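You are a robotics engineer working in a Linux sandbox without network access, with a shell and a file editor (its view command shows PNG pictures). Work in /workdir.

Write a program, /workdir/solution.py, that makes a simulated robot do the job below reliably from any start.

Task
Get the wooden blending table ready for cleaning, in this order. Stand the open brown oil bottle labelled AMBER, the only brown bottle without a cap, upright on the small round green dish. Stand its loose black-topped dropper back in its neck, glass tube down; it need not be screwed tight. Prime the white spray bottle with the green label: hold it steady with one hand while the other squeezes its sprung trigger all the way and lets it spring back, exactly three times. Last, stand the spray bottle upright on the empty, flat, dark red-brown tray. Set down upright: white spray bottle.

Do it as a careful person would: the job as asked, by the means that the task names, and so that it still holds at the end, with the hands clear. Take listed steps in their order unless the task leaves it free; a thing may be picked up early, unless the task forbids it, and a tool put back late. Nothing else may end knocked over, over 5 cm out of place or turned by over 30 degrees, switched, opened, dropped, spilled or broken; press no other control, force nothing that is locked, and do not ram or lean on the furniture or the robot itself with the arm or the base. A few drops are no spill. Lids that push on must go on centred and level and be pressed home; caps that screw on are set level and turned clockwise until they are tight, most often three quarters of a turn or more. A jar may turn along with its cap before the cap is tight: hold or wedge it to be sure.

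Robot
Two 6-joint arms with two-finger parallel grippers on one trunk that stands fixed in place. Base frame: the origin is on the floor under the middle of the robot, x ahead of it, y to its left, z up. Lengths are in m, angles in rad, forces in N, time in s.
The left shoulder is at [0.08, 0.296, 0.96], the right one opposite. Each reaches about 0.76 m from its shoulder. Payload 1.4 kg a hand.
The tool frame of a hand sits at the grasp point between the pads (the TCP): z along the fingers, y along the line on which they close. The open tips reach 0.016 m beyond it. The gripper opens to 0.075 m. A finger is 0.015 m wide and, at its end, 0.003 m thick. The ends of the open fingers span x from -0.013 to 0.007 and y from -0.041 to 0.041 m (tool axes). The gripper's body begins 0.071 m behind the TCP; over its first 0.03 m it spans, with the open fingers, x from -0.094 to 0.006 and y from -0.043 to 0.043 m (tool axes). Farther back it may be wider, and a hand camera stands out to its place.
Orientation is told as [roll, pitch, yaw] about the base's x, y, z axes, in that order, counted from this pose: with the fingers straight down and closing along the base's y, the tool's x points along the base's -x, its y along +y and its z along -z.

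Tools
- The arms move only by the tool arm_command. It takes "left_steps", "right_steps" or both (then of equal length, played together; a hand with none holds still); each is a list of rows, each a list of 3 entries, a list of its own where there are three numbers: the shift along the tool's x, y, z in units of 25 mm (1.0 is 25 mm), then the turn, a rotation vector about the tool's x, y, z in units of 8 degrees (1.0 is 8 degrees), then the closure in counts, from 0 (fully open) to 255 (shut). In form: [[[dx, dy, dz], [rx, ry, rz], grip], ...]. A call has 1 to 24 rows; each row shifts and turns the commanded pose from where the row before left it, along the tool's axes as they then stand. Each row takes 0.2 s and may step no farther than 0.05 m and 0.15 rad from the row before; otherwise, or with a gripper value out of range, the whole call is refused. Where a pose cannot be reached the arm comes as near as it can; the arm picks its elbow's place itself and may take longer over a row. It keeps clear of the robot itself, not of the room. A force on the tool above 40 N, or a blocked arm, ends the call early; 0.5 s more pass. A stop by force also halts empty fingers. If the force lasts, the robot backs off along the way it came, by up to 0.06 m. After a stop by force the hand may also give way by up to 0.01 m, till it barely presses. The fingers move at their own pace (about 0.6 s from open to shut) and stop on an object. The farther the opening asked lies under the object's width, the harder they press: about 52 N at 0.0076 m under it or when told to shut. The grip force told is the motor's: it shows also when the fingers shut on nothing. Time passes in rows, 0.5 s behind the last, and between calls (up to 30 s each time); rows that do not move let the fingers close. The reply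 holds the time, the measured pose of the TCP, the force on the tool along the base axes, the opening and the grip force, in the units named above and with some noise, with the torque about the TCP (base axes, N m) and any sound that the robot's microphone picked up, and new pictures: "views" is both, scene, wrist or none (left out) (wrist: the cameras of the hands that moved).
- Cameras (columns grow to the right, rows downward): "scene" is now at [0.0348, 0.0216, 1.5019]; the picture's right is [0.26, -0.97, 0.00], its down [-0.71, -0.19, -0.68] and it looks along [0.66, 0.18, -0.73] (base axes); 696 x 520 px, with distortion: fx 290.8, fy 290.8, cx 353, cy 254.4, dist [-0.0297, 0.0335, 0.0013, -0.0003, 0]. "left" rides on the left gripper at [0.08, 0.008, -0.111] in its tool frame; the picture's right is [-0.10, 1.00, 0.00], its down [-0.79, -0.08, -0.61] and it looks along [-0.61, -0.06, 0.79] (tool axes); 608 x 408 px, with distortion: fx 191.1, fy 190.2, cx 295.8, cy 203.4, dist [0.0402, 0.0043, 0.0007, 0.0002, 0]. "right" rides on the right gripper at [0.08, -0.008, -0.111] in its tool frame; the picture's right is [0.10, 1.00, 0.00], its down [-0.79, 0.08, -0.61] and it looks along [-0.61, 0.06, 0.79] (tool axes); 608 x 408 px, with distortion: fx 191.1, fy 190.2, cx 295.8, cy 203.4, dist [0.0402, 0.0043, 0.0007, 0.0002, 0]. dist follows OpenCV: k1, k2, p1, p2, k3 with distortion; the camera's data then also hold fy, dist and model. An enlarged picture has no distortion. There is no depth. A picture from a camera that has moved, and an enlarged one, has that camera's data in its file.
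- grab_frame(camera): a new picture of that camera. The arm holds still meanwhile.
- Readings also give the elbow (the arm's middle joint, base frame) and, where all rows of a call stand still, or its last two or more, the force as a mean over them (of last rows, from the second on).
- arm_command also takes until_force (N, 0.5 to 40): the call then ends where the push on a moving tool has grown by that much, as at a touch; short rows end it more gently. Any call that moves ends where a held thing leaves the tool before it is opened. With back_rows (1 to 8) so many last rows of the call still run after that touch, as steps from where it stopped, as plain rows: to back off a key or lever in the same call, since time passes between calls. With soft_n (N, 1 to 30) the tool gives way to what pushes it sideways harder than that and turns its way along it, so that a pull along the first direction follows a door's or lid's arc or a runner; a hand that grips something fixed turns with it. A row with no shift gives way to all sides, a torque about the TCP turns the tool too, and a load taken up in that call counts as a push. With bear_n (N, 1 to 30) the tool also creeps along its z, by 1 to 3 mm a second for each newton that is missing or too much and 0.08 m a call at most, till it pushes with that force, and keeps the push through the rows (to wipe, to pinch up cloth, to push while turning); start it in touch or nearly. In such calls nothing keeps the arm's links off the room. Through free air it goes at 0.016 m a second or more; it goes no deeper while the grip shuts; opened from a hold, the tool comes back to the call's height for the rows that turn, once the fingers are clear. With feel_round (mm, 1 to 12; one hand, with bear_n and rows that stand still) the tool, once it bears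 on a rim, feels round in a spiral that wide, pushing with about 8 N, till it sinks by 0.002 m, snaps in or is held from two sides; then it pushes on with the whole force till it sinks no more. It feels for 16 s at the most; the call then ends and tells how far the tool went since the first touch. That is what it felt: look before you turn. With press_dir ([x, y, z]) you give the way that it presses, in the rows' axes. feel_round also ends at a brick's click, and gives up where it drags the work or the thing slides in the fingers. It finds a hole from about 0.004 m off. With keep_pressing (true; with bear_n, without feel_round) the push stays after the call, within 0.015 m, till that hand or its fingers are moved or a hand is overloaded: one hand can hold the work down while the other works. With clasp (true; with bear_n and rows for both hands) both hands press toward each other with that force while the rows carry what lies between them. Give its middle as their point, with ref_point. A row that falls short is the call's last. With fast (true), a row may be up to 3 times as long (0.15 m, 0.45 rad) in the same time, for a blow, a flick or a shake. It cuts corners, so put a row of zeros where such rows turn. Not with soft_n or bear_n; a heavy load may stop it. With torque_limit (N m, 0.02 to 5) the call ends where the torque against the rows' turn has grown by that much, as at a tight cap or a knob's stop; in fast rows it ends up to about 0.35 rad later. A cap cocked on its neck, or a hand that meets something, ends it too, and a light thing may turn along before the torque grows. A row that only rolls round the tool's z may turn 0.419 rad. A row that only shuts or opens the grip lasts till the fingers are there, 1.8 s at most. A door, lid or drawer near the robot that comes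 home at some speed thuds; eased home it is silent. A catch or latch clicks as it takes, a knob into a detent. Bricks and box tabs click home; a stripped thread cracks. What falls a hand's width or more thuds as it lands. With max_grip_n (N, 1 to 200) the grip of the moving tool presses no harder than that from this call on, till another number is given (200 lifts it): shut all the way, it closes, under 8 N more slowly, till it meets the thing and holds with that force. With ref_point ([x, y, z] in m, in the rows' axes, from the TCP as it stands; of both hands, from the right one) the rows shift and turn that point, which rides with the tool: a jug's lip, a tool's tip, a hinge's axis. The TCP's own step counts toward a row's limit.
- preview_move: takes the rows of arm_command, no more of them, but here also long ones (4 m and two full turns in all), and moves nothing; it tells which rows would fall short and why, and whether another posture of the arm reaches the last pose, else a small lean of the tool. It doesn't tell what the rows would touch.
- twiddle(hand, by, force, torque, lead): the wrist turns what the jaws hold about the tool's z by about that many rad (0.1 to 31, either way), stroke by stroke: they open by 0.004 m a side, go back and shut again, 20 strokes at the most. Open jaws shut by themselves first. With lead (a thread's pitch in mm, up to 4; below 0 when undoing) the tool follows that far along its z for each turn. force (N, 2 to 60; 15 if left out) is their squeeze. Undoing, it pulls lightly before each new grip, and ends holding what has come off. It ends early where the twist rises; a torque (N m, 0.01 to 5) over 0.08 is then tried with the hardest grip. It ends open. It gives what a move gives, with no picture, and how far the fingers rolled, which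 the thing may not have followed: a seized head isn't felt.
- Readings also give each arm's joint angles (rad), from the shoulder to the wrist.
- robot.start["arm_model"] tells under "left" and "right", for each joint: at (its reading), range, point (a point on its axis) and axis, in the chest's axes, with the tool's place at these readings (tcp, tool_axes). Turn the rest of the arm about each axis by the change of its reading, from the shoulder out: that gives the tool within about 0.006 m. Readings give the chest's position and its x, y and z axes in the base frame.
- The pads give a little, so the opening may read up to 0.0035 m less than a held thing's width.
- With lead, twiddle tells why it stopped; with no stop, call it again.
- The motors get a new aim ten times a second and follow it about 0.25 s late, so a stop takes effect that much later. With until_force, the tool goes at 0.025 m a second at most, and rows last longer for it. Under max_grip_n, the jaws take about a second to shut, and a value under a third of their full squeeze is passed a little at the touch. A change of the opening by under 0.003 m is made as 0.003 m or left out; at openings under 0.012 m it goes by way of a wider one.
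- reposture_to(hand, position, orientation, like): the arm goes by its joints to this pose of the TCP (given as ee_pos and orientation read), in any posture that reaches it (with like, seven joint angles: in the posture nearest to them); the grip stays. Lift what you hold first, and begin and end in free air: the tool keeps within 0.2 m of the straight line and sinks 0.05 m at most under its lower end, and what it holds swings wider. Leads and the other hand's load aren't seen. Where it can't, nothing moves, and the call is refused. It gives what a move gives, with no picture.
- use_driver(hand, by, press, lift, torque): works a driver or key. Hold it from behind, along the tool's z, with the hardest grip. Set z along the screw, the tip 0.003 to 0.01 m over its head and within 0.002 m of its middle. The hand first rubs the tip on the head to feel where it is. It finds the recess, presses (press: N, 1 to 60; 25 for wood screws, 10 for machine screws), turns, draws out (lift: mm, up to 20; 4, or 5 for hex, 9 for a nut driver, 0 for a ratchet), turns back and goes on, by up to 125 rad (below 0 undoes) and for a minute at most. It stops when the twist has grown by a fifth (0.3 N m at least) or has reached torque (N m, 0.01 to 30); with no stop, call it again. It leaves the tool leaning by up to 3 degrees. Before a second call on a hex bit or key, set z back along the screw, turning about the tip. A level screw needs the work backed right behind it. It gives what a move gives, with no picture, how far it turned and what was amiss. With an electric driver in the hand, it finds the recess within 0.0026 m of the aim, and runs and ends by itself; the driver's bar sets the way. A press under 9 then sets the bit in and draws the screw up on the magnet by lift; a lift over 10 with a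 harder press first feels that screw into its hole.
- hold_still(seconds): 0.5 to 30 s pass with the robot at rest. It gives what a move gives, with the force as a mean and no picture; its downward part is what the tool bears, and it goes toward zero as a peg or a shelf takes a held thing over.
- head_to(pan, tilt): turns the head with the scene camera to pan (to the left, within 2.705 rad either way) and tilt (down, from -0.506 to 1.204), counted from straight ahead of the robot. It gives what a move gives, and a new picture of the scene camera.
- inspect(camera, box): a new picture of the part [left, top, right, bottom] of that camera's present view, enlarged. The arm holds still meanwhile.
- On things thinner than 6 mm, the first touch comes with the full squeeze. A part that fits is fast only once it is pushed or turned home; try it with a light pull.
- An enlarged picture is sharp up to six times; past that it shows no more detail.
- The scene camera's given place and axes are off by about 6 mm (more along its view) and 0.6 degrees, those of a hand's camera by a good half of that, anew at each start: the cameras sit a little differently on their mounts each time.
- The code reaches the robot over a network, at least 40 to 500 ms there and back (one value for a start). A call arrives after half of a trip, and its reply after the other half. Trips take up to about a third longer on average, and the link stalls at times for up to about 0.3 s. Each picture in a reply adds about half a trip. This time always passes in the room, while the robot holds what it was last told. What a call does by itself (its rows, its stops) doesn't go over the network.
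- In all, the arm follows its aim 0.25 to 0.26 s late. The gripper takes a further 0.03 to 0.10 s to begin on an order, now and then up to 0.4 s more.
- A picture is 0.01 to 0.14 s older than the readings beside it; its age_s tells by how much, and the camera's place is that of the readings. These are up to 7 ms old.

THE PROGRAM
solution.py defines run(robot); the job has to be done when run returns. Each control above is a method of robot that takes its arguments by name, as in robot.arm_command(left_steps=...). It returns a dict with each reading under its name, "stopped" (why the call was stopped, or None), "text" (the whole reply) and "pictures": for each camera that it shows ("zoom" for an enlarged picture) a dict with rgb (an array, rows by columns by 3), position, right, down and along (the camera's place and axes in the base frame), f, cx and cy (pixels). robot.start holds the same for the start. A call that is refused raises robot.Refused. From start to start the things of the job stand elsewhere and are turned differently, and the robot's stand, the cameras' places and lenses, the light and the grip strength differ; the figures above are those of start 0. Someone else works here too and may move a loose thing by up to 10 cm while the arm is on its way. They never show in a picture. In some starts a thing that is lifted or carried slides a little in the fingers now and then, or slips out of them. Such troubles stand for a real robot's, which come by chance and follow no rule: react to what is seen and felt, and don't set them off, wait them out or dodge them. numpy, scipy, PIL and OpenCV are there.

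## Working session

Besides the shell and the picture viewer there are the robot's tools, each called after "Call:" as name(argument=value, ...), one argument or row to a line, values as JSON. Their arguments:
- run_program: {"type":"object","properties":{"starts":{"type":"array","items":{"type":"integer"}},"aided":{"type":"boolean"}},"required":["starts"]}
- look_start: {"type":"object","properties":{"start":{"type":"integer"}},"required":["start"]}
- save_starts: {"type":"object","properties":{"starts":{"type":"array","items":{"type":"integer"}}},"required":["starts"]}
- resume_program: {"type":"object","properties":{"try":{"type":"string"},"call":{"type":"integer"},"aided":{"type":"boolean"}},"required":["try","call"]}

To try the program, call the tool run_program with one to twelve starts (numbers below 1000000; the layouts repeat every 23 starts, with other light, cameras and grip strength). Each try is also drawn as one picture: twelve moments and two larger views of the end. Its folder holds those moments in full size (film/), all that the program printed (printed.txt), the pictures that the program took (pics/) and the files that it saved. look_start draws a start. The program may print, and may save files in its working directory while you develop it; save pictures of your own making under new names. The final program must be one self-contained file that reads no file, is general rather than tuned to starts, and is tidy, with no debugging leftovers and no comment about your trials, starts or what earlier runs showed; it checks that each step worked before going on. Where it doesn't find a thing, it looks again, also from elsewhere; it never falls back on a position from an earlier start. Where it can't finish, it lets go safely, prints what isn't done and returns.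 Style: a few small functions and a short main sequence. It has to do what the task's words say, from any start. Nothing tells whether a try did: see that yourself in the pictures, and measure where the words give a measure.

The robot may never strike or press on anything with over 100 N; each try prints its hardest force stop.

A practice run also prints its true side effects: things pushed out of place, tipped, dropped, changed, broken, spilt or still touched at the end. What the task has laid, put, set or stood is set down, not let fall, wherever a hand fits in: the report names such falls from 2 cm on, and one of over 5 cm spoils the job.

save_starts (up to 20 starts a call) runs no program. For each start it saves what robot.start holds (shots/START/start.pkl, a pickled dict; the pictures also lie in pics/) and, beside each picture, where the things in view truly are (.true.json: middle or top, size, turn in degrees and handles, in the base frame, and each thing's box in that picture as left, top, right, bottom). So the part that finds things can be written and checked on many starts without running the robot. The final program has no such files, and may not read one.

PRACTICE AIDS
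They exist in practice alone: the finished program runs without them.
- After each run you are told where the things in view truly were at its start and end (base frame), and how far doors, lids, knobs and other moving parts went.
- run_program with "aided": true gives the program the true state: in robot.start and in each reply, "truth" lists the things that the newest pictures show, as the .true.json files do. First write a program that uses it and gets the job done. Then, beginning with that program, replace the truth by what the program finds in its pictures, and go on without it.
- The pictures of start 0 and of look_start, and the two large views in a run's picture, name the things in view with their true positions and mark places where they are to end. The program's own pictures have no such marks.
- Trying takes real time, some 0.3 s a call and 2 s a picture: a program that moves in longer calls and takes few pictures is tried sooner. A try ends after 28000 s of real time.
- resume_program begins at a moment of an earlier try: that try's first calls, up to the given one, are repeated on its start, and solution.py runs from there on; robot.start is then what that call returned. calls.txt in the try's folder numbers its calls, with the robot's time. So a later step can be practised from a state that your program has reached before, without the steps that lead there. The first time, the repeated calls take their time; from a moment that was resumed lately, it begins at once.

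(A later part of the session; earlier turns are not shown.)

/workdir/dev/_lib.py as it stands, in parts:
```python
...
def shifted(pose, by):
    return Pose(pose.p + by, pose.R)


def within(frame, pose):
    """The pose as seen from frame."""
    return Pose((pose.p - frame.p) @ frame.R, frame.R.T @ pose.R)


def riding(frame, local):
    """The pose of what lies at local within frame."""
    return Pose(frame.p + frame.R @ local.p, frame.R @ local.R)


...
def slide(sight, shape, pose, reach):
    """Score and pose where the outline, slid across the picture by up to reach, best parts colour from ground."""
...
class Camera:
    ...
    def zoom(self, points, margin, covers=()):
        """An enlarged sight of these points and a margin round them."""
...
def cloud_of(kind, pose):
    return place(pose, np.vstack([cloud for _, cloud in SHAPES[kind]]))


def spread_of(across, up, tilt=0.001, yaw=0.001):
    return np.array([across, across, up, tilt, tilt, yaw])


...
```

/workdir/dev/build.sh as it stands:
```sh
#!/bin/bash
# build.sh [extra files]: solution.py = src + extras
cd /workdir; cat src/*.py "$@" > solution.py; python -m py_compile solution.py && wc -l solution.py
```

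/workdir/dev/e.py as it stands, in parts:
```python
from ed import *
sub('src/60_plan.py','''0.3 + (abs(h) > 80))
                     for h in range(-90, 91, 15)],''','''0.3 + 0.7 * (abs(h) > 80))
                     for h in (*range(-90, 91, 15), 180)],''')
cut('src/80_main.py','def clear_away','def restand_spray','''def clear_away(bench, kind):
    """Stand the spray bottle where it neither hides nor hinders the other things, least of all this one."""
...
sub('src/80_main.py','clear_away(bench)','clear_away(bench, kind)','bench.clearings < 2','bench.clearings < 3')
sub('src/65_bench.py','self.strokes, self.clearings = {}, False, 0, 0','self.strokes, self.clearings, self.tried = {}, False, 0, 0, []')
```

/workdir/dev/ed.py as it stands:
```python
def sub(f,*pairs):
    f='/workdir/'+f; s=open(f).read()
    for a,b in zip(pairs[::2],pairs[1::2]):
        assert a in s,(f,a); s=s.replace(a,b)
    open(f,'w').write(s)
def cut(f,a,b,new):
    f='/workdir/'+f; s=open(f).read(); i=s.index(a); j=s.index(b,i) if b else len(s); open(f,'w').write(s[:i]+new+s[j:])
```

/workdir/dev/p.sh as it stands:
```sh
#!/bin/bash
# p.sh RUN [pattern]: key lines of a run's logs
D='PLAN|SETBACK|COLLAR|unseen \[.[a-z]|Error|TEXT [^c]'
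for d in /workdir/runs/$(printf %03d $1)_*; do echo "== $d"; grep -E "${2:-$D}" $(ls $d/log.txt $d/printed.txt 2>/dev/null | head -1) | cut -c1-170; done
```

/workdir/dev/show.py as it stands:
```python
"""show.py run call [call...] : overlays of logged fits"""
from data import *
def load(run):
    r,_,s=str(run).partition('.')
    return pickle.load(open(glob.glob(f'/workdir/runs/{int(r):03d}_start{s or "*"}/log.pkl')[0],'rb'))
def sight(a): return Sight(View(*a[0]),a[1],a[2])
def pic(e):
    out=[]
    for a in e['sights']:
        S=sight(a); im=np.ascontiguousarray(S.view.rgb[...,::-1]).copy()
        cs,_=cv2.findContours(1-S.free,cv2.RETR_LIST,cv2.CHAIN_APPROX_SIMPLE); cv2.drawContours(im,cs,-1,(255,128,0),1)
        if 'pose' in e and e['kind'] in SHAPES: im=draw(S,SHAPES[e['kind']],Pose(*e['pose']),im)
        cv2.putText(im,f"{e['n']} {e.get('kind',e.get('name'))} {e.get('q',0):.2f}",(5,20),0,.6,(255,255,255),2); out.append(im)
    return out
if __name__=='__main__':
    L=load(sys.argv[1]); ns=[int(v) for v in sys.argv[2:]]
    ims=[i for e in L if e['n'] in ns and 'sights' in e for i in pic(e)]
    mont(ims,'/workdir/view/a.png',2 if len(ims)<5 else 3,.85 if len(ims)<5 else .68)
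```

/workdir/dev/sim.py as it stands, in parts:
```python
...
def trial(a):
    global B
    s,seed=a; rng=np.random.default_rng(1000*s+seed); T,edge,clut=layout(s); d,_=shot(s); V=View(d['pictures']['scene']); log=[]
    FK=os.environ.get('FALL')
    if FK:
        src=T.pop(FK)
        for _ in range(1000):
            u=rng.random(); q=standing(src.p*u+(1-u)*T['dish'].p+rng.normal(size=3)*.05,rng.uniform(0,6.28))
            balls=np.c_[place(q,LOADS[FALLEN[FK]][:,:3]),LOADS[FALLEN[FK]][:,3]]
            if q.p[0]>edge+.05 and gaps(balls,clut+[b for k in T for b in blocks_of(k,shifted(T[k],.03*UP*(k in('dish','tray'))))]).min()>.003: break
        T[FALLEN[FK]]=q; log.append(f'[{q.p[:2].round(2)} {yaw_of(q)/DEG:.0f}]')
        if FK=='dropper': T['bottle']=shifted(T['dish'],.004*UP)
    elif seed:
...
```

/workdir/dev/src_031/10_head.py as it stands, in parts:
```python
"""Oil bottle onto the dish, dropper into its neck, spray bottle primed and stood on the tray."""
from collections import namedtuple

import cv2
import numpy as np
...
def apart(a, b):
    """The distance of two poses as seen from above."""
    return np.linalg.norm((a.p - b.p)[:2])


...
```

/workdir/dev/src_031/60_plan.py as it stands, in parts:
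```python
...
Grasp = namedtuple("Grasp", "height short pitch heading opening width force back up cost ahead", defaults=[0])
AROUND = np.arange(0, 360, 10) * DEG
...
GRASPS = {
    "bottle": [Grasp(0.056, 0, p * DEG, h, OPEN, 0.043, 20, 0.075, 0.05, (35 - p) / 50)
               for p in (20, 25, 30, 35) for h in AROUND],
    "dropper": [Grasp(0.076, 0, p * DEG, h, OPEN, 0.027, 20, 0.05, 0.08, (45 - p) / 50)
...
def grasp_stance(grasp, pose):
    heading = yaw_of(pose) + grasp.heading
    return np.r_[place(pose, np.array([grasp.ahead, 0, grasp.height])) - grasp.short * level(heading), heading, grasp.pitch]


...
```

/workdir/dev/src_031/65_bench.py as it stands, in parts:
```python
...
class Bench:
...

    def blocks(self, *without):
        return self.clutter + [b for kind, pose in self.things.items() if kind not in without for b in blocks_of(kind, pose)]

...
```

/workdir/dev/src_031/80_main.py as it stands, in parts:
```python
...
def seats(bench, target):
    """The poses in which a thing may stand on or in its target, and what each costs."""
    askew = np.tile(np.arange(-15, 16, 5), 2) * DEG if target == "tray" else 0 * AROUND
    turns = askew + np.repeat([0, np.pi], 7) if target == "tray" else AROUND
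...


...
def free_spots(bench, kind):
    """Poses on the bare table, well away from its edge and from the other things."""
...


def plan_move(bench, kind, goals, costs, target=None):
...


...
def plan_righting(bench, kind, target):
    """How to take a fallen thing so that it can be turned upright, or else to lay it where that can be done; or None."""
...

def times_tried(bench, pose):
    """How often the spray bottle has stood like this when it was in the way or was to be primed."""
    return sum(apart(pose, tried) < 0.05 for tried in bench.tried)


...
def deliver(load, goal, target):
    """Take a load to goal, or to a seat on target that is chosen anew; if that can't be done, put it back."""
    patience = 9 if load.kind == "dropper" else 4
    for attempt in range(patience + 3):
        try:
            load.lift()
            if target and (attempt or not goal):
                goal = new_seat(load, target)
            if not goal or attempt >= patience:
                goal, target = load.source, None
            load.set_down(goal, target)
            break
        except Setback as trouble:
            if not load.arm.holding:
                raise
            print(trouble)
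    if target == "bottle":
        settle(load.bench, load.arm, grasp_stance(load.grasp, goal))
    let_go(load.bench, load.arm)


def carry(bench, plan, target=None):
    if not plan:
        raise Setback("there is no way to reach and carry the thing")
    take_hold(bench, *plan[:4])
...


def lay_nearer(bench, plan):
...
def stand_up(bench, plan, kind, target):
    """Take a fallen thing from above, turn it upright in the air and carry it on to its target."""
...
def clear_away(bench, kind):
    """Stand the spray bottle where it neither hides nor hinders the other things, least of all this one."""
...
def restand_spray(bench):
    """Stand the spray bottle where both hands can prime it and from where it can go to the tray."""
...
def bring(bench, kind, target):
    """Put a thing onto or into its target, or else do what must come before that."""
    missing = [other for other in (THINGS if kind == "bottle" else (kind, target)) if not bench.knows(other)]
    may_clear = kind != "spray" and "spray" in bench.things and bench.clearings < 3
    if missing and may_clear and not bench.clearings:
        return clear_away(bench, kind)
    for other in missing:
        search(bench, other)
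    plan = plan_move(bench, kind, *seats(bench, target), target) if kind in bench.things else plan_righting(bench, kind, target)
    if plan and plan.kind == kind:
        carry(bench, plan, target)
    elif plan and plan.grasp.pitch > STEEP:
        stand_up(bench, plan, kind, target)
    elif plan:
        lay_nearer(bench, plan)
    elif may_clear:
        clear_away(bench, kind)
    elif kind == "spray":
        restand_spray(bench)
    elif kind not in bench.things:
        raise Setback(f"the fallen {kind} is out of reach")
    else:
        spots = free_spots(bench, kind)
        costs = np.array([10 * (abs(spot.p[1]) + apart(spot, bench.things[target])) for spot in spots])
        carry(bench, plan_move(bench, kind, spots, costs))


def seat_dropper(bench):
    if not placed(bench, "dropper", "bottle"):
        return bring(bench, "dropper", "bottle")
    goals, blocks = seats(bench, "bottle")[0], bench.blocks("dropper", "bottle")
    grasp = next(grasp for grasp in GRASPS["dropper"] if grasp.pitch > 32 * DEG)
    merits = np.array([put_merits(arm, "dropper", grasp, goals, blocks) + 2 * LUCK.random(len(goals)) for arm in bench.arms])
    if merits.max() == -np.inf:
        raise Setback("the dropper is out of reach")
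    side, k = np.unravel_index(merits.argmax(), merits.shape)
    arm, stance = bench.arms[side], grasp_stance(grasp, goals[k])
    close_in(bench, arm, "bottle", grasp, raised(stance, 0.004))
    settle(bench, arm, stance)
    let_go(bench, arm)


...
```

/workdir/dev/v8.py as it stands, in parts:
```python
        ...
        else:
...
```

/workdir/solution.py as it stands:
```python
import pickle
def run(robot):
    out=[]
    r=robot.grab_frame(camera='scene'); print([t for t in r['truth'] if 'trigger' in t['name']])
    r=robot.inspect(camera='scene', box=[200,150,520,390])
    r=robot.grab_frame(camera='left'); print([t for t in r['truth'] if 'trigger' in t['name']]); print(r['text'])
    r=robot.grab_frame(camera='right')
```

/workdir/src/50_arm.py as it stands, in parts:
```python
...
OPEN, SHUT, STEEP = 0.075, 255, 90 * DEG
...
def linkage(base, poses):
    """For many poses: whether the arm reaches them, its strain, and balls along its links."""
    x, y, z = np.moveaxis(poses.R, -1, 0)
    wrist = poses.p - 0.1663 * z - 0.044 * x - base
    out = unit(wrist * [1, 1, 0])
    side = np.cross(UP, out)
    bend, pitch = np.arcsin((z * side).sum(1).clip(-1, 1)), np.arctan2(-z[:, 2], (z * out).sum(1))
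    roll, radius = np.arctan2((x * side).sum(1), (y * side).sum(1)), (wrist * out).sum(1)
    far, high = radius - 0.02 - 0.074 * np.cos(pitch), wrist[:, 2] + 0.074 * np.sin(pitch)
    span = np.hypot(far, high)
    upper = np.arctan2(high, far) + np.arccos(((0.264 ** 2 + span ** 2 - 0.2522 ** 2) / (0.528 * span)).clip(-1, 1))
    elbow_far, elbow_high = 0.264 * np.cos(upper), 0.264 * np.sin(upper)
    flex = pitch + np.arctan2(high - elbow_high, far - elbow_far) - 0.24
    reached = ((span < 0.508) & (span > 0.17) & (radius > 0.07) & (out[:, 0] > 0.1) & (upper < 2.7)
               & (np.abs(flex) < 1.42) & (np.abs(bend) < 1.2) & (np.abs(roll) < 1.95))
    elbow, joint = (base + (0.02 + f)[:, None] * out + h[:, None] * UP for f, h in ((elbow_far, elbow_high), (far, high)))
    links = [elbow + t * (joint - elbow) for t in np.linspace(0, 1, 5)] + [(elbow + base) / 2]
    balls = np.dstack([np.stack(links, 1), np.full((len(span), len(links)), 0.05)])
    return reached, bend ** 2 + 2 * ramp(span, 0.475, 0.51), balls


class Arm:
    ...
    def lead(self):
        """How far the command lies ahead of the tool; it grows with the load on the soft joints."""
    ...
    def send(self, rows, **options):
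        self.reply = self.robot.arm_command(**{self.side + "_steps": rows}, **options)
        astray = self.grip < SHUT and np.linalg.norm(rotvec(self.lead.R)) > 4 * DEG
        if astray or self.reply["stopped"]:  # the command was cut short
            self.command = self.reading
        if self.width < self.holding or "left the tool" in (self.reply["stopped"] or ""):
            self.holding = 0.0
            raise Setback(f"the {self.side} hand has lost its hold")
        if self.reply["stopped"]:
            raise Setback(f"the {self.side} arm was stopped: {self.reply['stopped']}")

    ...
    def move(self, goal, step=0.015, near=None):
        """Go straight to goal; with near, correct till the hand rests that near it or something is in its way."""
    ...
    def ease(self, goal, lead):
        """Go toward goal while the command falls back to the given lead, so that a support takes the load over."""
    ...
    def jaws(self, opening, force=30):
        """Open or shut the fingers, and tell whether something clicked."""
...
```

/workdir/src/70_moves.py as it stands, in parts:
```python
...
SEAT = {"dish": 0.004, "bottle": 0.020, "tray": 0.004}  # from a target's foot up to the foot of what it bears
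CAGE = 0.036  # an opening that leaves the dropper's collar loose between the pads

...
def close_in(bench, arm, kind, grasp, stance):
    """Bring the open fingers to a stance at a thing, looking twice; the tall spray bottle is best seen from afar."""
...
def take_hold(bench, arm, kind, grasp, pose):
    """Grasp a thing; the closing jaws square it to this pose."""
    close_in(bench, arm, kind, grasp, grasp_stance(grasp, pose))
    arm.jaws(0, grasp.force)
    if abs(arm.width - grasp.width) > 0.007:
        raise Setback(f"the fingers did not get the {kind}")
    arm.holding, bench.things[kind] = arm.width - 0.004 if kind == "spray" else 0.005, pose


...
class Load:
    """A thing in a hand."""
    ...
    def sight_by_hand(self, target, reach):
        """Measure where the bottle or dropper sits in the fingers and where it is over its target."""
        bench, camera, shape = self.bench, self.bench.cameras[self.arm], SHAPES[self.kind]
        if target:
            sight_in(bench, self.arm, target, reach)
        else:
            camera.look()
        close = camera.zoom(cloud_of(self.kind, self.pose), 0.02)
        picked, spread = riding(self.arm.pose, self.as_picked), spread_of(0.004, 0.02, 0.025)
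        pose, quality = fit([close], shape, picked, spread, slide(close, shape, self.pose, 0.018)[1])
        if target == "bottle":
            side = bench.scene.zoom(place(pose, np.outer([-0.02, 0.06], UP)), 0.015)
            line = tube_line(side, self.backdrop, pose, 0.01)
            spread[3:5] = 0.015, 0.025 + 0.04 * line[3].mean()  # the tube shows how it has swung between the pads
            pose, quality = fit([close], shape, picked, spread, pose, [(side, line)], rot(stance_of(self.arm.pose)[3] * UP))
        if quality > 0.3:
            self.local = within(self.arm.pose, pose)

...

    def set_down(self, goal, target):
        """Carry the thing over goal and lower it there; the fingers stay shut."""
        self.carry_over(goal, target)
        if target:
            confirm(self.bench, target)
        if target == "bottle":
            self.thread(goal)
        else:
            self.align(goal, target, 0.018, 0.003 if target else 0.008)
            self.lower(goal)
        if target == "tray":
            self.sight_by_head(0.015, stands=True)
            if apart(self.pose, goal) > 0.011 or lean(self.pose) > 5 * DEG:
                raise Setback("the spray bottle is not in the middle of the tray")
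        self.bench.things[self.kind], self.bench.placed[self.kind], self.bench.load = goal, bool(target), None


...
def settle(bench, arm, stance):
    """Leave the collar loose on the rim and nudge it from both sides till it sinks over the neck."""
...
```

```bash
cd /workdir && cp -r src dev/src_032 && cd dev && python - <<'E'
from ed import *
sub('src/60_plan.py',
'''    "bottle": [Grasp(0.056, 0, p * DEG, h, OPEN, 0.043, 20, 0.075, 0.05, (35 - p) / 50)
               for p in (20, 25, 30, 35) for h in AROUND],''',
'''    "bottle": [Grasp(0.056, short, p * DEG, h, OPEN, 0.043, 20, 0.075, 0.05, (35 - p) / 50 + 200 * short)
               for p, short in ((20, 0), (25, 0), (30, 0), (35, 0), (20, 0.005), (20, 0.01)) for h in AROUND],''')
sub('src/50_arm.py','(span < 0.508)','(span < 0.511)')
sub('src/70_moves.py',
'''    arm.holding, bench.things[kind] = arm.width - 0.004 if kind == "spray" else 0.005, pose
''','''    arm.holding, bench.things[kind] = min(arm.width, grasp.width) - 0.004 if kind == "spray" else 0.005, pose
''',
'''        close = camera.zoom(cloud_of(self.kind, self.pose), 0.02)
        picked, spread = riding(self.arm.pose, self.as_picked), spread_of(0.004, 0.02, 0.025)
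        pose, quality = fit([close], shape, picked, spread, slide(close, shape, self.pose, 0.018)[1])
''','''        picked, spread, tries = riding(self.arm.pose, self.as_picked), spread_of(0.004, 0.02, 0.025), []
        for guess in (self.pose, shifted(picked, -0.018 * UP), shifted(picked, -0.033 * UP)):
            close = camera.zoom(cloud_of(self.kind, guess), 0.02)
            tries.append((close, *fit([close], shape, picked, spread, slide(close, shape, guess, 0.018)[1])))
            if tries[-1][2] > SURE_HOLD[self.kind]:
                break
        close, pose, quality = max(tries, key=lambda found: found[2])
''',
'''CAGE = 0.036''','''SURE_HOLD = {"bottle": 0.45, "dropper": 0.6}  # under this quality of its fit, a held thing is looked for lower down, too
CAGE = 0.036''',
'''    def set_down(self, goal, target):''',
'''    def release(self):
        """Let the ground take the whole weight, open the fingers and, if the thing has slid, bring them back down it."""
        arm = self.arm
        for _ in range(3):
            if np.linalg.norm(arm.lead.p - self.unloaded.p) > 0.02:
                arm.ease(arm.pose, self.unloaded)
        slid = (arm.pose.p[2] - TABLE - self.grasp.height) * (arm.width > 0.005)
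        arm.jaws(self.grasp.opening)
        if slid > 0.025:
            arm.move(shifted(arm.pose, (0.01 - slid) * UP))

    def set_down(self, goal, target):''')
sub('src/80_main.py',
'''            if not load.arm.holding:
                raise
            print(trouble)
    if target == "bottle":
        settle(load.bench, load.arm, grasp_stance(load.grasp, goal))
''','''            print(trouble)
            if not load.arm.holding:
                target = None
                break
    if target == "bottle":
        settle(load.bench, load.arm, grasp_stance(load.grasp, goal))
    else:
        load.release()
''')
E
grep -n "def deliver" -A 24 ../src/80_main.py
```

```text
105:def deliver(load, goal, target):
106-    """Take a load to goal, or to a seat on target that is chosen anew; if that can't be done, put it back."""
107-    patience = 9 if load.kind == "dropper" else 4
108-    for attempt in range(patience + 3):
109-        try:
110-            load.lift()
111-            if target and (attempt or not goal):
112-                goal = new_seat(load, target)
113-            if not goal or attempt >= patience:
114-                goal, target = load.source, None
115-            load.set_down(goal, target)
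116-            break
117-        except Setback as trouble:
118-            print(trouble)
119-            if not load.arm.holding:
120-                target = None
121-                break
122-    if target == "bottle":
123-        settle(load.bench, load.arm, grasp_stance(load.grasp, goal))
124-    else:
125-        load.release()
126-    let_go(load.bench, load.arm)
127-
128-
129-def carry(bench, plan, target=None):
```

```bash
cd /workdir/dev && python - <<'E'
from ed import *
sub('src/80_main.py',
'''            print(trouble)
            if not load.arm.holding:
                target = None
                break
''','''            if not load.arm.holding:
                load.release()
                raise
            print(trouble)
''')
sub('src/50_arm.py','''        if self.width < self.holding or "left the tool" in (self.reply["stopped"] or ""):
''','''        if self.width < self.holding:
''')
cut('src/80_main.py','''    plan = plan_move(bench, kind, *seats(bench, target), target) if kind in bench.things else plan_righting''','''def seat_dropper''',
'''    plan = plan_bringing(bench, kind, target)
    if plan and plan.kind == kind:
        carry(bench, plan, target)
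    elif plan and plan.grasp.pitch > STEEP:
        stand_up(bench, plan, kind, target)
    elif plan:
        lay_nearer(bench, plan)
    elif kind == "spray":
        restand_spray(bench)
    elif may_clear and plan_bringing(bench.without("spray"), kind, target):
        clear_away(bench, kind)
    elif (plan := plan_relay(bench, kind, target)) or not may_clear:
        carry(bench, plan)
    else:
        clear_away(bench, kind)


''')
sub('src/80_main.py','''def times_tried(bench, pose):''','''def plan_bringing(bench, kind, target):
    return plan_move(bench, kind, *seats(bench, target), target) if kind in bench.things else plan_righting(bench, kind, target)


def plan_relay(bench, kind, target):
    """How to stand a thing between the arms and near its target, or None."""
    spots = free_spots(bench, kind)
    costs = np.array([10 * (abs(spot.p[1]) + apart(spot, bench.things[target])) for spot in spots])
    return plan_move(bench, kind, spots, costs) if kind in bench.things else None


def times_tried(bench, pose):''')
sub('src/65_bench.py','''    def blocks(self, *without):''','''    def without(self, kind):
        """The same bench, as if that thing were gone."""
        bare = copy(self)
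        bare.things = {other: pose for other, pose in self.things.items() if other != kind}
        return bare

    def blocks(self, *without):''')
sub('src/10_head.py','from collections import namedtuple\n','from collections import namedtuple\nfrom copy import copy\n')
sub('dev/sim.py','''    FK=os.environ.get('FALL')
''','''    FK=os.environ.get('FALL'); o=np.array(eval(os.environ.get('OFF','0,0'))+(0,))/1000
    T={k:shifted(v,o) for k,v in T.items()}; edge+=o[0]; clut=[(b[0]+o[0],b[1]+o[1],*b[2:]) for b in clut]
''')
E
python - <<'E'
from show import *
D=[]
for d in sorted(glob.glob('/workdir/runs/03[12]_*/log.pkl')):
    e=[e for e in pickle.load(open(d,'rb')) if e['what']=='state'][1]
    D.append(np.median([e['things'][k][0][:2]-min((np.array(t['centre'][:2]) for t in e['truth'][k]),key=lambda c:np.linalg.norm(c-e['things'][k][0][:2])) for k in e['things'] if k in e['truth']],0))
D=np.array(D)*1000; print(D.T.round())
E
nproc; time python sim.py 'range(23)' '[0]' v
```

```text
[[ 11.  -3.   6.  -3.  -0.   1.   4.   3.  -1.  -1.   3.   8.   3.   7.   8.  -1.   3.   3. -17.  -6.  -7.   6.  -6.   2.]
 [  1.   5.   3.   1.   6.   3.  -9.   2.  -7.   5.   0.   2.   3.   5.  -5.   2.   0.  -2.   1.   0.   4.  -0.   1.  -1.]]
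2
0/0 16s bottle>dish:l dropper>bottle:l spray>[0.46 0.09]:l prime spray>tray:l  
1/0 9s bottle>dish:l dropper>bottle:l spray>[0.47 0.12]:l prime spray>tray:rn  
2/0 16s bottle>dish:l dropper>bottle:l prime spray>[ 0.46 -0.06]:ln spray>tray:rn  
3/0 12s spray>[ 0.46 -0.18]:ln bottle>dish:l dropper>bottle:l prime spray>tray:ln  
4/0 17s bottle>dish:l dropper>bottle:l spray>[ 0.46 -0.18]:l prime spray>tray:l  
5/0 9s spray>[ 0.48 -0.09]:l bottle>dish:l dropper>bottle:l prime spray>tray:rn  
6/0 6s bottle>dish:l dropper>bottle:l prime spray>tray:r  
7/0 4s spray>[ 0.45 -0.09]:r bottle>dish:l dropper>bottle:l prime spray>tray:r  
8/0 19s spray>[ 0.6  -0.24]:rn bottle>dish:r dropper>bottle:l spray>[ 0.52 -0.15]:rn prime spray>tray:rn  
9/0 15s spray>[ 0.42 -0.21]:r bottle>dish:l dropper>bottle:l prime spray>tray:r  
10/0 9s bottle>dish:l dropper>bottle:l prime spray>tray:r  
11/0 11s bottle>dish:l dropper>bottle:l spray>[ 0.45 -0.03]:ln prime spray>tray:r  
12/0 14s bottle>dish:l dropper>bottle:l prime spray>tray:rn  
13/0 13s spray>[ 0.36 -0.12]:r bottle>dish:l dropper>bottle:l prime spray>tray:ln  
14/0 14s bottle>dish:l dropper>bottle:l spray>[0.45 0.03]:rn prime spray>tray:l  
15/0 9s bottle>dish:l dropper>bottle:l spray>[ 0.47 -0.03]:r prime spray>tray:r  
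16/0 17s bottle>dish:l dropper>bottle:l prime spray>tray:r  
17/0 25s spray>[0.47 0.24]:rn bottle>dish:r dropper>bottle:l prime spray>tray:rn  
18/0 20s bottle>dish:l dropper>bottle:l spray>[0.4  0.12]:r prime spray>tray:r  
19/0 10s bottle>dish:l dropper>bottle:l prime spray>tray:rn  
20/0 23s spray>[ 0.53 -0.21]:r bottle>dish:l dropper>bottle:l spray>[0.41 0.  ]:r prime spray>tray:ln  
21/0 21s spray>[ 0.41 -0.18]:ln bottle>dish:l dropper>bottle:l prime spray>tray:rn  
22/0 23s spray>[ 0.62 -0.24]:rn bottle>dish:l dropper>bottle:l spray>[ 0.47 -0.15]:r prime spray>tray:r  
ok 23 of 23 mean carries 3.9130434782608696 neck 0.8695652173913043
real	2m58.304s
user	5m24.209s
sys	0m4.449s
```

```bash
cd /workdir && dev/build.sh dev/hook.py && cd dev && (for o in 16,8 16,-8 -18,8 -18,-8; do echo "OFF $o"; OFF=$o python sim.py 'range(23)' '[0]'; done > /tmp/off.txt 2>&1 &) ; sleep 1; echo started
```

```text
1677 solution.py
started
```

Call:
run_program(
  starts=[58,65],
  aided=true,
)

```text
start 58: the program ran to its end; ended at 308 s after 330 calls; force stops 0; side effects: none; picture: runs/034_start58/film.png
truly, at the start (base frame, m): dropper bottle middle [0.707, 0.025, 0.977], turned 87.0 degrees; card dish middle [0.426, 0.075, 0.935], turned 79.0 degrees; dropper cap middle [0.57, 0.2, 0.985], turned -90.0 degrees; trigger bottle of glass cleaner middle [0.483, -0.069, 1.065], turned -105.0 degrees; spray bottle trigger middle [0.492, -0.033, 1.155], turned to -0.0 degrees (shut 0.0, open 20.0); card tray middle [0.529, -0.234, 0.936], turned -84.0 degrees; dropper bottle middle [0.677, 0.401, 0.977], turned -126.0 degrees; dropper cap middle [0.677, 0.401, 1.004], turned -126.0 degrees; dropper bottle middle [0.681, 0.455, 0.977], turned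 167.0 degrees; dropper bottle middle [0.718, 0.259, 0.977], turned 72.0 degrees; dropper bottle middle [0.718, 0.206, 0.977], turned -133.0 degrees; dropper cap middle [0.681, 0.455, 1.004], turned 167.0 degrees; dropper cap middle [0.718, 0.259, 1.004], turned 72.0 degrees; dropper bottle middle [0.712, 0.157, 0.977], turned -43.0 degrees; dropper cap middle [0.718, 0.206, 1.004], turned -133.0 degrees
truly, at the end (base frame, m): dropper bottle middle [0.433, 0.073, 0.981], turned 66.0 degrees; card dish middle [0.426, 0.075, 0.935], turned 79.0 degrees; dropper cap middle [0.433, 0.073, 1.01], turned -157.0 degrees; trigger bottle of glass cleaner middle [0.529, -0.233, 1.071], turned -85.0 degrees; spray bottle trigger middle [0.525, -0.197, 1.161], turned to -0.0 degrees (shut 0.0, open 20.0); card tray middle [0.529, -0.234, 0.936], turned -84.0 degrees
truly, parts that move: spray bottle trigger turns from 0 (shut) to 20 (open) degrees: -0 at the start, -0 to 20 on the way, -0 at the end
the tube missed the neck
Done.

start 65: the program ran to its end; ended at 285 s after 307 calls; force stops 0; side effects: none; picture: runs/034_start65/film.png
truly, at the start (base frame, m): dropper bottle middle [0.698, 0.139, 0.977], turned -122.0 degrees; card dish middle [0.584, 0.16, 0.935], turned -59.0 degrees; dropper cap middle [0.57, 0.3, 0.985], turned -90.0 degrees; trigger bottle of glass cleaner middle [0.438, -0.004, 1.065], turned 149.0 degrees; spray bottle trigger middle [0.47, -0.023, 1.155], turned to -0.0 degrees (shut 0.0, open 20.0); card tray middle [0.561, -0.224, 0.936], turned 135.0 degrees; dropper bottle middle [0.712, 0.257, 0.977], turned -43.0 degrees; dropper bottle middle [0.718, 0.306, 0.977], turned -133.0 degrees; dropper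 bottle middle [0.718, 0.359, 0.977], turned 72.0 degrees; dropper bottle middle [0.677, 0.501, 0.977], turned -126.0 degrees; dropper cap middle [0.712, 0.257, 1.004], turned -43.0 degrees; dropper cap middle [0.718, 0.306, 1.004], turned -133.0 degrees; dropper cap middle [0.718, 0.359, 1.004], turned 72.0 degrees; blotter stand middle [0.74, -0.25, 0.95], turned -90.0 degrees; dropper cap middle [0.677, 0.501, 1.004], turned -126.0 degrees
truly, at the end (base frame, m): dropper bottle middle [0.585, 0.161, 0.981], turned -121.0 degrees; card dish middle [0.584, 0.16, 0.935], turned -59.0 degrees; dropper cap middle [0.585, 0.161, 1.01], turned -120.0 degrees; trigger bottle of glass cleaner middle [0.555, -0.223, 1.071], turned 134.0 degrees; spray bottle trigger middle [0.581, -0.25, 1.161], turned to -0.0 degrees (shut 0.0, open 20.0); card tray middle [0.561, -0.224, 0.936], turned 135.0 degrees
truly, parts that move: spray bottle trigger turns from 0 (shut) to 20 (open) degrees: -0 at the start, -0 to 20 on the way, -0 at the end
the tube missed the neck
Done.
```

```bash
cd /workdir && dev/p.sh 34 'PLAN|SETBACK|shut|fit bottle.*-guess|lower|TEXT [^c]' | grep -v " t9 " | head -70; cat /tmp/off.txt; cd dev; python v8.py 34.65 34 56 left
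```

```text
== /workdir/runs/034_start58
#23 t16 PLAN bottle -> dish left z0.056 p20 h340->330 [0.714 0.032] [0.435 0.081]
#37 t38 shut left 0.0427 16.6 shift [11.1  7.3 -3.8] turn [0.4 1.5 1.3]
#42 t40   fit bottle q0.42 -guess [-5.1  3.3  0.5] -true [3.5 8.5 1.5] lean 1.1/0
#43 t40   fit bottle q0.37 -guess [-6.5  4.2 -2.3] -true [ 1.6  9.5 -1.3] lean 0.9/0
#44 t40   fit bottle q0.15 -guess [ -5.7   3.9 -42.7] -true [  2.    9.7 -41.6] lean 0.4/0
#47 t45   fit bottle q0.58 -guess [-0.9  0.8  0.7] -true [5.8 4.5 0.2] lean 0.8/1
#50 t48   fit bottle q0.39 -guess [-0.7  0.7  0.1] -true [ 6.3  4.7 -0.3] lean 0.6/1
#51 t48   fit bottle q0.48 -guess [-0.5  0.6  0.2] -true [ 6.4  4.5 -0.3] lean 0.8/1
#54 t50   fit bottle q0.44 -guess [-1.4  0.3  0.6] -true [ 6.2  5.3 -0.9] lean 0.7/1
#55 t50   fit bottle q0.43 -guess [-1.4  0.3  0.6] -true [ 6.2  5.3 -0.8] lean 0.7/1
#56 t50   fit bottle q0.00 -guess [0. 0. 0.] -true [ 7.4  4.7 -1.5] lean 0.7/1
#61 t52   fit bottle q0.44 -guess [-1.2  0.1  0.2] -true [7.9 6.4 0.9] lean 1.6/1
#62 t52   fit bottle q0.28 -guess [-7.9 -4.1  0.4] -true [1.9 2.3 1.1] lean 1.3/1
#63 t52   fit bottle q0.19 -guess [ -5.7  -6.  -17.4] -true [  3.6   0.1 -16.7] lean 1.3/1
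#71 t58   fit bottle q0.43 -guess [-0.4  0.6  0.7] -true [9.  6.1 1.1] lean 0.0/0
#72 t58   fit bottle q0.12 -guess [ -5.4  -4.4 -29.8] -true [  4.4   1.1 -29.4] lean 0.4/0
#73 t58   fit bottle q0.13 -guess [-12.2  -9.1 -25.7] -true [ -3.4  -3.7 -25.3] lean 0.4/0
#73 t58 lower from [ 0.7 -0.7 18.6]
#76 t63 lowered to [2. 0. 0.]
#87 t74 PLAN dropper -> bottle left z0.076 p30 h10->-30 [0.579 0.204] [0.44 0.08]
#101 t93 shut left 0.0267 16.9 shift [12.2  5.3 -1.3] turn [0.3 1.2 2.1]
#141 t120 SETBACK the tube missed the neck
#218 t188 shut right 0.0564 45.1 shift [18.2  7.7 -7. ] turn [-0.9  2.7  6.3]
#238 t209 shut left 0.0502 55.0 shift [11.   7.6 -6.8] turn [0.4 0.4 2.8]
#242 t212 shut left 0.0497 55.7 shift [11.   7.6 -6.8] turn [0.4 0.4 2.8]
#246 t215 shut left 0.0489 55.4 shift [11.   7.6 -6.8] turn [0.4 0.4 2.8]
#261 t237 PLAN spray -> tray right z0.187 p0 h14->36 [ 0.503 -0.066] [ 0.545 -0.225]
#275 t255 shut right 0.0313 44.8 shift [28.7 12.7 -2.9] turn [ 1.8  3.8 -0. ]
#314 t288 lower from [ 0.8  0.5 15.7]
#317 t293 lowered to [-0.4  2.5  0. ]
== /workdir/runs/034_start65
#19 t14 PLAN bottle -> dish left z0.056 p25 h350->350 [0.694 0.142] [0.579 0.162]
#36 t37 shut left 0.0419 19.7 shift [-1.6 -1.8 -1. ] turn [-0.7  1.5  1. ]
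#41 t40   fit bottle q0.54 -guess [-0.8 -0.1  0.5] -true [-4.9  2.9  0.9] lean 0.5/0
#44 t43   fit bottle q0.62 -guess [-0.1 -0.3  0.6] -true [-4.4  1.2 -0.2] lean 0.4/0
#47 t45   fit bottle q0.52 -guess [-3.9  1.4  2. ] -true [-9.2  1.8  0.4] lean 1.4/0
#52 t46   fit bottle q0.49 -guess [-5.   1.9  2.9] -true [-12.3   4.2   3.2] lean 1.2/0
#59 t51   fit bottle q0.66 -guess [ 0.4 -0.5  0.9] -true [-6.2  2.3  1.5] lean 1.1/1
#67 t56   fit bottle q0.66 -guess [ 0.4 -0.6  0.6] -true [-6.1  2.3  1.2] lean 0.2/0
#67 t56 lower from [-1.1  0.9 16.6]
#71 t60 lowered to [-0.1  0.2 -0. ]
#81 t70 PLAN dropper -> bottle left z0.076 p30 h0->-30 [0.564 0.301] [0.58  0.164]
#97 t88 shut left 0.027 18.4 shift [-5.2 -1.7  0.7] turn [-0.3  1.4  1.2]
#131 t115 SETBACK the tube missed the neck
#202 t173 shut left 0.0564 43.5 shift [-3.8  4.3 -3.4] turn [-0.6  1.2  1.8]
#219 t191 shut right 0.0524 50.4 shift [ 9.9 -1.3 -7.5] turn [-1.8  3.7  3. ]
#223 t194 shut right 0.0524 50.6 shift [ 9.9 -1.3 -7.5] turn [-1.8  3.7  3. ]
#227 t196 shut right 0.0522 51.0 shift [ 9.9 -1.3 -7.5] turn [-1.8  3.7  3. ]
#242 t218 PLAN spray -> tray right z0.187 p0 h29->15 [0.433 0.003] [ 0.555 -0.217]
#260 t238 shut right 0.0323 45.0 shift [17.9 -2.4 -4.4] turn [-1.5  5.  -2.7]
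#292 t266 lower from [-0.7 -0.3 16.7]
#295 t274 lowered to [-5.3  1.6 -0. ]
OFF 16,8
ok 23 of 23 mean carries 3.869565217391304 neck 0.7391304347826086
OFF 16,-8
12/0 29s spray>[ 0.58 -0.09]:rn spray>[ 0.61 -0.03]:rn spray>[0.46 0.24]:r ['there is no way to reach and carry the thing'] FAIL
ok 22 of 23 mean carries 3.9565217391304346 neck 0.8260869565217391
OFF -18,8
ok 23 of 23 mean carries 3.739130434782609 neck 0.782608695652174
OFF -18,-8
ok 23 of 23 mean carries 3.8260869565217392 neck 0.782608695652174
34 1 [0.697 0.141 0.989] [-10.4  23.9] slack [0. 0. 0.] [0. 0. 0.] F [0.8, 0.1, 0.0] 0.075
35 1 [0.697 0.14  0.989] [-10.2  23.6] slack [-0.3  1.2  3.2] [-0. -0.  0.] F [-3.1, 1.3, -1.6] 0.075
36 1 [0.698 0.141 0.989] [-10.1  23.6] slack [-0.7 -0.   3. ] [ 0.1 -0.   0.2] F [-5.0, 0.8, 0.4] 0.0419
37 2 [0.695 0.141 0.992] [-10.1  24.8] slack [ 2.  -0.4 12. ] [ 0.  -1.2  0.1] F [-2.3, 0.9, -3.5] 0.0419
38 1 [0.698 0.14  1.003] [-10.1  23.7] slack [ 1.9 -0.2 10.2] [ 0.  -1.4  0.1] F [-6.4, 1.6, -3.6] 0.0419
39 2 [0.699 0.14  1.018] [-10.1  23.3] slack [1.1 0.3 9.9] [ 0.  -1.1  0.1] F [-3.7, 0.6, -3.1] 0.0419
42 5 [0.642 0.15  1.018] [-10.4  23.4] slack [-0.3 -0.1  9.1] [-0.2 -1.2  0.2] F [7.3, -1.4, -0.3] 0.0419
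45 5 [0.582 0.159 1.02 ] [-10.6  23.3] slack [0.2 1.2 6.5] [-0.3 -1.1 -0. ] F [5.8, -0.3, -0.1] 0.0419
48 1 [0.582 0.16  1.018] [-10.1  23.4] slack [1.1 2.7 4.4] [-0.4 -1.1 -0.1] F [4.9, -0.9, 1.5] 0.0419
53 2 [0.586 0.16  1.011] [-9.7 23.9] slack [5.8 0.4 0.5] [-0.3 -0.6 -0.3] F [-9.2, 2.7, -1.5] 0.0419
54 1 [0.592 0.158 1.008] [-9.5 24.1] slack [ 4.8  0.4 -1. ] [-0.1 -0.2 -0.2] F [-7.8, 3.2, -1.5] 0.0419
55 1 [0.592 0.157 1.008] [-9.6 24.1] slack [ 4.1  0.6 -2.4] [ 0.   0.2 -0.1] F [-3.5, 1.1, -0.7] 0.0419
56 1 [0.591 0.158 1.007] [-9.6 24.5] slack [ 3.5  0.  -2.7] [0.1 0.2 0.2] F [-2.3, 0.8, -1.2] 0.0419
```

```bash
cd /workdir/dev && python - <<'E'
from ed import *
sub('src/70_moves.py','{"bottle": 0.45, "dropper": 0.6}','{"bottle": 0.35, "dropper": 0.6}')
E
cat only2.py; cat > slid.py <<'E'


# fixture: the first grasp of bottle and dropper is made too high, unknown to the program
HIGH = {'bottle': 0.029, 'dropper': 0.021}
_th = take_hold
def take_hold(bench, arm, kind, grasp, pose):
    d = HIGH.pop(kind, 0)
    if not d: return _th(bench, arm, kind, grasp, pose)
    close_in(bench, arm, kind, grasp, grasp_stance(grasp, pose))
    arm.move(shifted(arm.pose, d * UP), near=0.002)
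    arm.jaws(0, grasp.force)
    arm.holding, bench.things[kind] = 0.005, pose
    _li0 = Load.__init__
    def _li(self, *a):
        _li0(self, *a); self.local = self.as_picked = within(arm.pose, shifted(pose, d * UP)); Load.__init__ = _li0
    Load.__init__ = _li
E
cd .. && dev/build.sh dev/hook.py dev/slid.py dev/only2.py
```

```text
STEPS = STEPS[:2]; TURNS = 6
1694 solution.py
```

Call:
run_program(
  starts=[65,1,6,14],
  aided=true,
)

```text
start 65: the program ran to its end; ended at 162 s after 177 calls; force stops 0; side effects: none; picture: runs/035_start65/film.png
truly, at the start (base frame, m): dropper bottle middle [0.698, 0.139, 0.977], turned -122.0 degrees; card dish middle [0.584, 0.16, 0.935], turned -59.0 degrees; dropper cap middle [0.57, 0.3, 0.985], turned -90.0 degrees; trigger bottle of glass cleaner middle [0.438, -0.004, 1.065], turned 149.0 degrees; spray bottle trigger middle [0.47, -0.023, 1.155], turned to -0.0 degrees (shut 0.0, open 20.0); card tray middle [0.561, -0.224, 0.936], turned 135.0 degrees; dropper bottle middle [0.712, 0.257, 0.977], turned -43.0 degrees; dropper bottle middle [0.718, 0.306, 0.977], turned -133.0 degrees; dropper bottle middle [0.718, 0.359, 0.977], turned 72.0 degrees; dropper bottle middle [0.677, 0.501, 0.977], turned -126.0 degrees; dropper cap middle [0.712, 0.257, 1.004], turned -43.0 degrees; dropper cap middle [0.718, 0.306, 1.004], turned -133.0 degrees; dropper cap middle [0.718, 0.359, 1.004], turned 72.0 degrees; blotter stand middle [0.74, -0.25, 0.95], turned -90.0 degrees; dropper cap middle [0.677, 0.501, 1.004], turned -126.0 degrees
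truly, at the end (base frame, m): dropper bottle middle [0.583, 0.165, 0.981], turned -135.0 degrees; card dish middle [0.584, 0.16, 0.935], turned -59.0 degrees; dropper cap middle [0.583, 0.165, 1.01], turned -153.0 degrees; trigger bottle of glass cleaner middle [0.438, -0.004, 1.065], turned 149.0 degrees; spray bottle trigger middle [0.47, -0.023, 1.155], turned to -0.0 degrees (shut 0.0, open 20.0); card tray middle [0.561, -0.224, 0.936], turned 135.0 degrees
truly, parts that move: spray bottle trigger turns from 0 (shut) to 20 (open) degrees: -0 at the start, -0 to -0 on the way, -0 at the end
Done.

start 1: the program ran to its end; ended at 163 s after 151 calls; force stops 0; side effects: none; picture: runs/035_start1/film.png
truly, at the start (base frame, m): dropper bottle middle [0.639, 0.292, 0.977], turned 92.0 degrees; card dish middle [0.507, 0.285, 0.935], turned 94.0 degrees; dropper cap middle [0.57, 0.4, 0.985], turned -90.0 degrees; trigger bottle of glass cleaner middle [0.588, 0.124, 1.065], turned -8.0 degrees; spray bottle trigger middle [0.551, 0.13, 1.155], turned to -0.0 degrees (shut 0.0, open 20.0); card tray middle [0.56, -0.098, 0.936], turned 35.0 degrees; dropper bottle middle [0.712, 0.357, 0.977], turned -43.0 degrees; dropper cap middle [0.712, 0.357, 1.004], turned -43.0 degrees; dropper bottle middle [0.718, 0.406, 0.977], turned -133.0 degrees; dropper cap middle [0.718, 0.406, 1.004], turned -133.0 degrees; dropper bottle middle [0.718, 0.459, 0.977], turned 72.0 degrees
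truly, at the end (base frame, m): dropper bottle middle [0.505, 0.286, 0.981], turned 82.0 degrees; card dish middle [0.507, 0.285, 0.935], turned 94.0 degrees; dropper cap middle [0.505, 0.286, 1.01], turned -89.0 degrees; trigger bottle of glass cleaner middle [0.588, 0.124, 1.065], turned -8.0 degrees; spray bottle trigger middle [0.551, 0.13, 1.155], turned to -0.0 degrees (shut 0.0, open 20.0); card tray middle [0.56, -0.098, 0.936], turned 35.0 degrees
truly, parts that move: spray bottle trigger turns from 0 (shut) to 20 (open) degrees: -0 at the start, -0 to -0 on the way, -0 at the end
Done.

start 6: the program ran to its end; ended at 162 s after 141 calls; force stops 0; side effects: none; picture: runs/035_start6/film.png
truly, at the start (base frame, m): dropper bottle middle [0.618, 0.122, 0.977], turned 52.0 degrees; card dish middle [0.511, 0.182, 0.935], turned 8.0 degrees; dropper cap middle [0.57, 0.3, 0.985], turned -90.0 degrees; trigger bottle of glass cleaner middle [0.464, 0.016, 1.065], turned 35.0 degrees; spray bottle trigger middle [0.434, -0.005, 1.155], turned to -0.0 degrees (shut 0.0, open 20.0); card tray middle [0.544, -0.254, 0.936], turned -139.0 degrees; dropper bottle middle [0.712, 0.257, 0.977], turned -43.0 degrees; dropper bottle middle [0.718, 0.306, 0.977], turned -133.0 degrees; dropper bottle middle [0.718, 0.359, 0.977], turned 72.0 degrees; dropper bottle middle [0.677, 0.501, 0.977], turned -126.0 degrees; dropper cap middle [0.712, 0.257, 1.004], turned -43.0 degrees; dropper cap middle [0.718, 0.306, 1.004], turned -133.0 degrees; dropper cap middle [0.718, 0.359, 1.004], turned 72.0 degrees; blotter stand middle [0.74, -0.25, 0.95], turned -90.0 degrees; dropper cap middle [0.677, 0.501, 1.004], turned -126.0 degrees
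truly, at the end (base frame, m): dropper bottle middle [0.504, 0.172, 0.981], turned 70.0 degrees; card dish middle [0.511, 0.182, 0.935], turned 8.0 degrees; dropper cap middle [0.504, 0.172, 1.01], turned -24.0 degrees; trigger bottle of glass cleaner middle [0.464, 0.016, 1.065], turned 35.0 degrees; spray bottle trigger middle [0.434, -0.005, 1.155], turned to -0.0 degrees (shut 0.0, open 20.0); card tray middle [0.544, -0.254, 0.936], turned -139.0 degrees
truly, parts that move: spray bottle trigger turns from 0 (shut) to 20 (open) degrees: -0 at the start, -0 to -0 on the way, -0 at the end
Done.

start 14: the program ran to its end; ended at 205 s after 193 calls; force stops 0; side effects: none; picture: runs/035_start14/film.png
truly, at the start (base frame, m): dropper bottle middle [0.679, 0.155, 0.977], turned 9.0 degrees; card dish middle [0.5, 0.196, 0.935], turned -73.0 degrees; dropper cap middle [0.57, 0.3, 0.985], turned -90.0 degrees; trigger bottle of glass cleaner middle [0.522, 0.052, 1.065], turned -63.0 degrees; spray bottle trigger middle [0.505, 0.085, 1.155], turned to -0.0 degrees (shut 0.0, open 20.0); card tray middle [0.468, -0.155, 0.936], turned -30.0 degrees; dropper bottle middle [0.712, 0.257, 0.977], turned -43.0 degrees; dropper bottle middle [0.718, 0.306, 0.977], turned -133.0 degrees; dropper bottle middle [0.718, 0.359, 0.977], turned 72.0 degrees; dropper bottle middle [0.677, 0.501, 0.977], turned -126.0 degrees; dropper cap middle [0.712, 0.257, 1.004], turned -43.0 degrees; dropper cap middle [0.718, 0.306, 1.004], turned -133.0 degrees; dropper cap middle [0.718, 0.359, 1.004], turned 72.0 degrees; blotter stand middle [0.74, -0.25, 0.95], turned -90.0 degrees; dropper cap middle [0.677, 0.501, 1.004], turned -126.0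 degrees
truly, at the end (base frame, m): dropper bottle middle [0.502, 0.193, 0.981], turned 8.0 degrees; card dish middle [0.5, 0.196, 0.935], turned -73.0 degrees; dropper cap middle [0.502, 0.193, 1.01], turned -92.0 degrees; trigger bottle of glass cleaner middle [0.522, 0.052, 1.065], turned -63.0 degrees; spray bottle trigger middle [0.505, 0.085, 1.155], turned to -0.0 degrees (shut 0.0, open 20.0); card tray middle [0.468, -0.155, 0.936], turned -30.0 degrees
truly, parts that move: spray bottle trigger turns from 0 (shut) to 20 (open) degrees: -0 at the start, -0 to -0 on the way, -0 at the end
Done.
```

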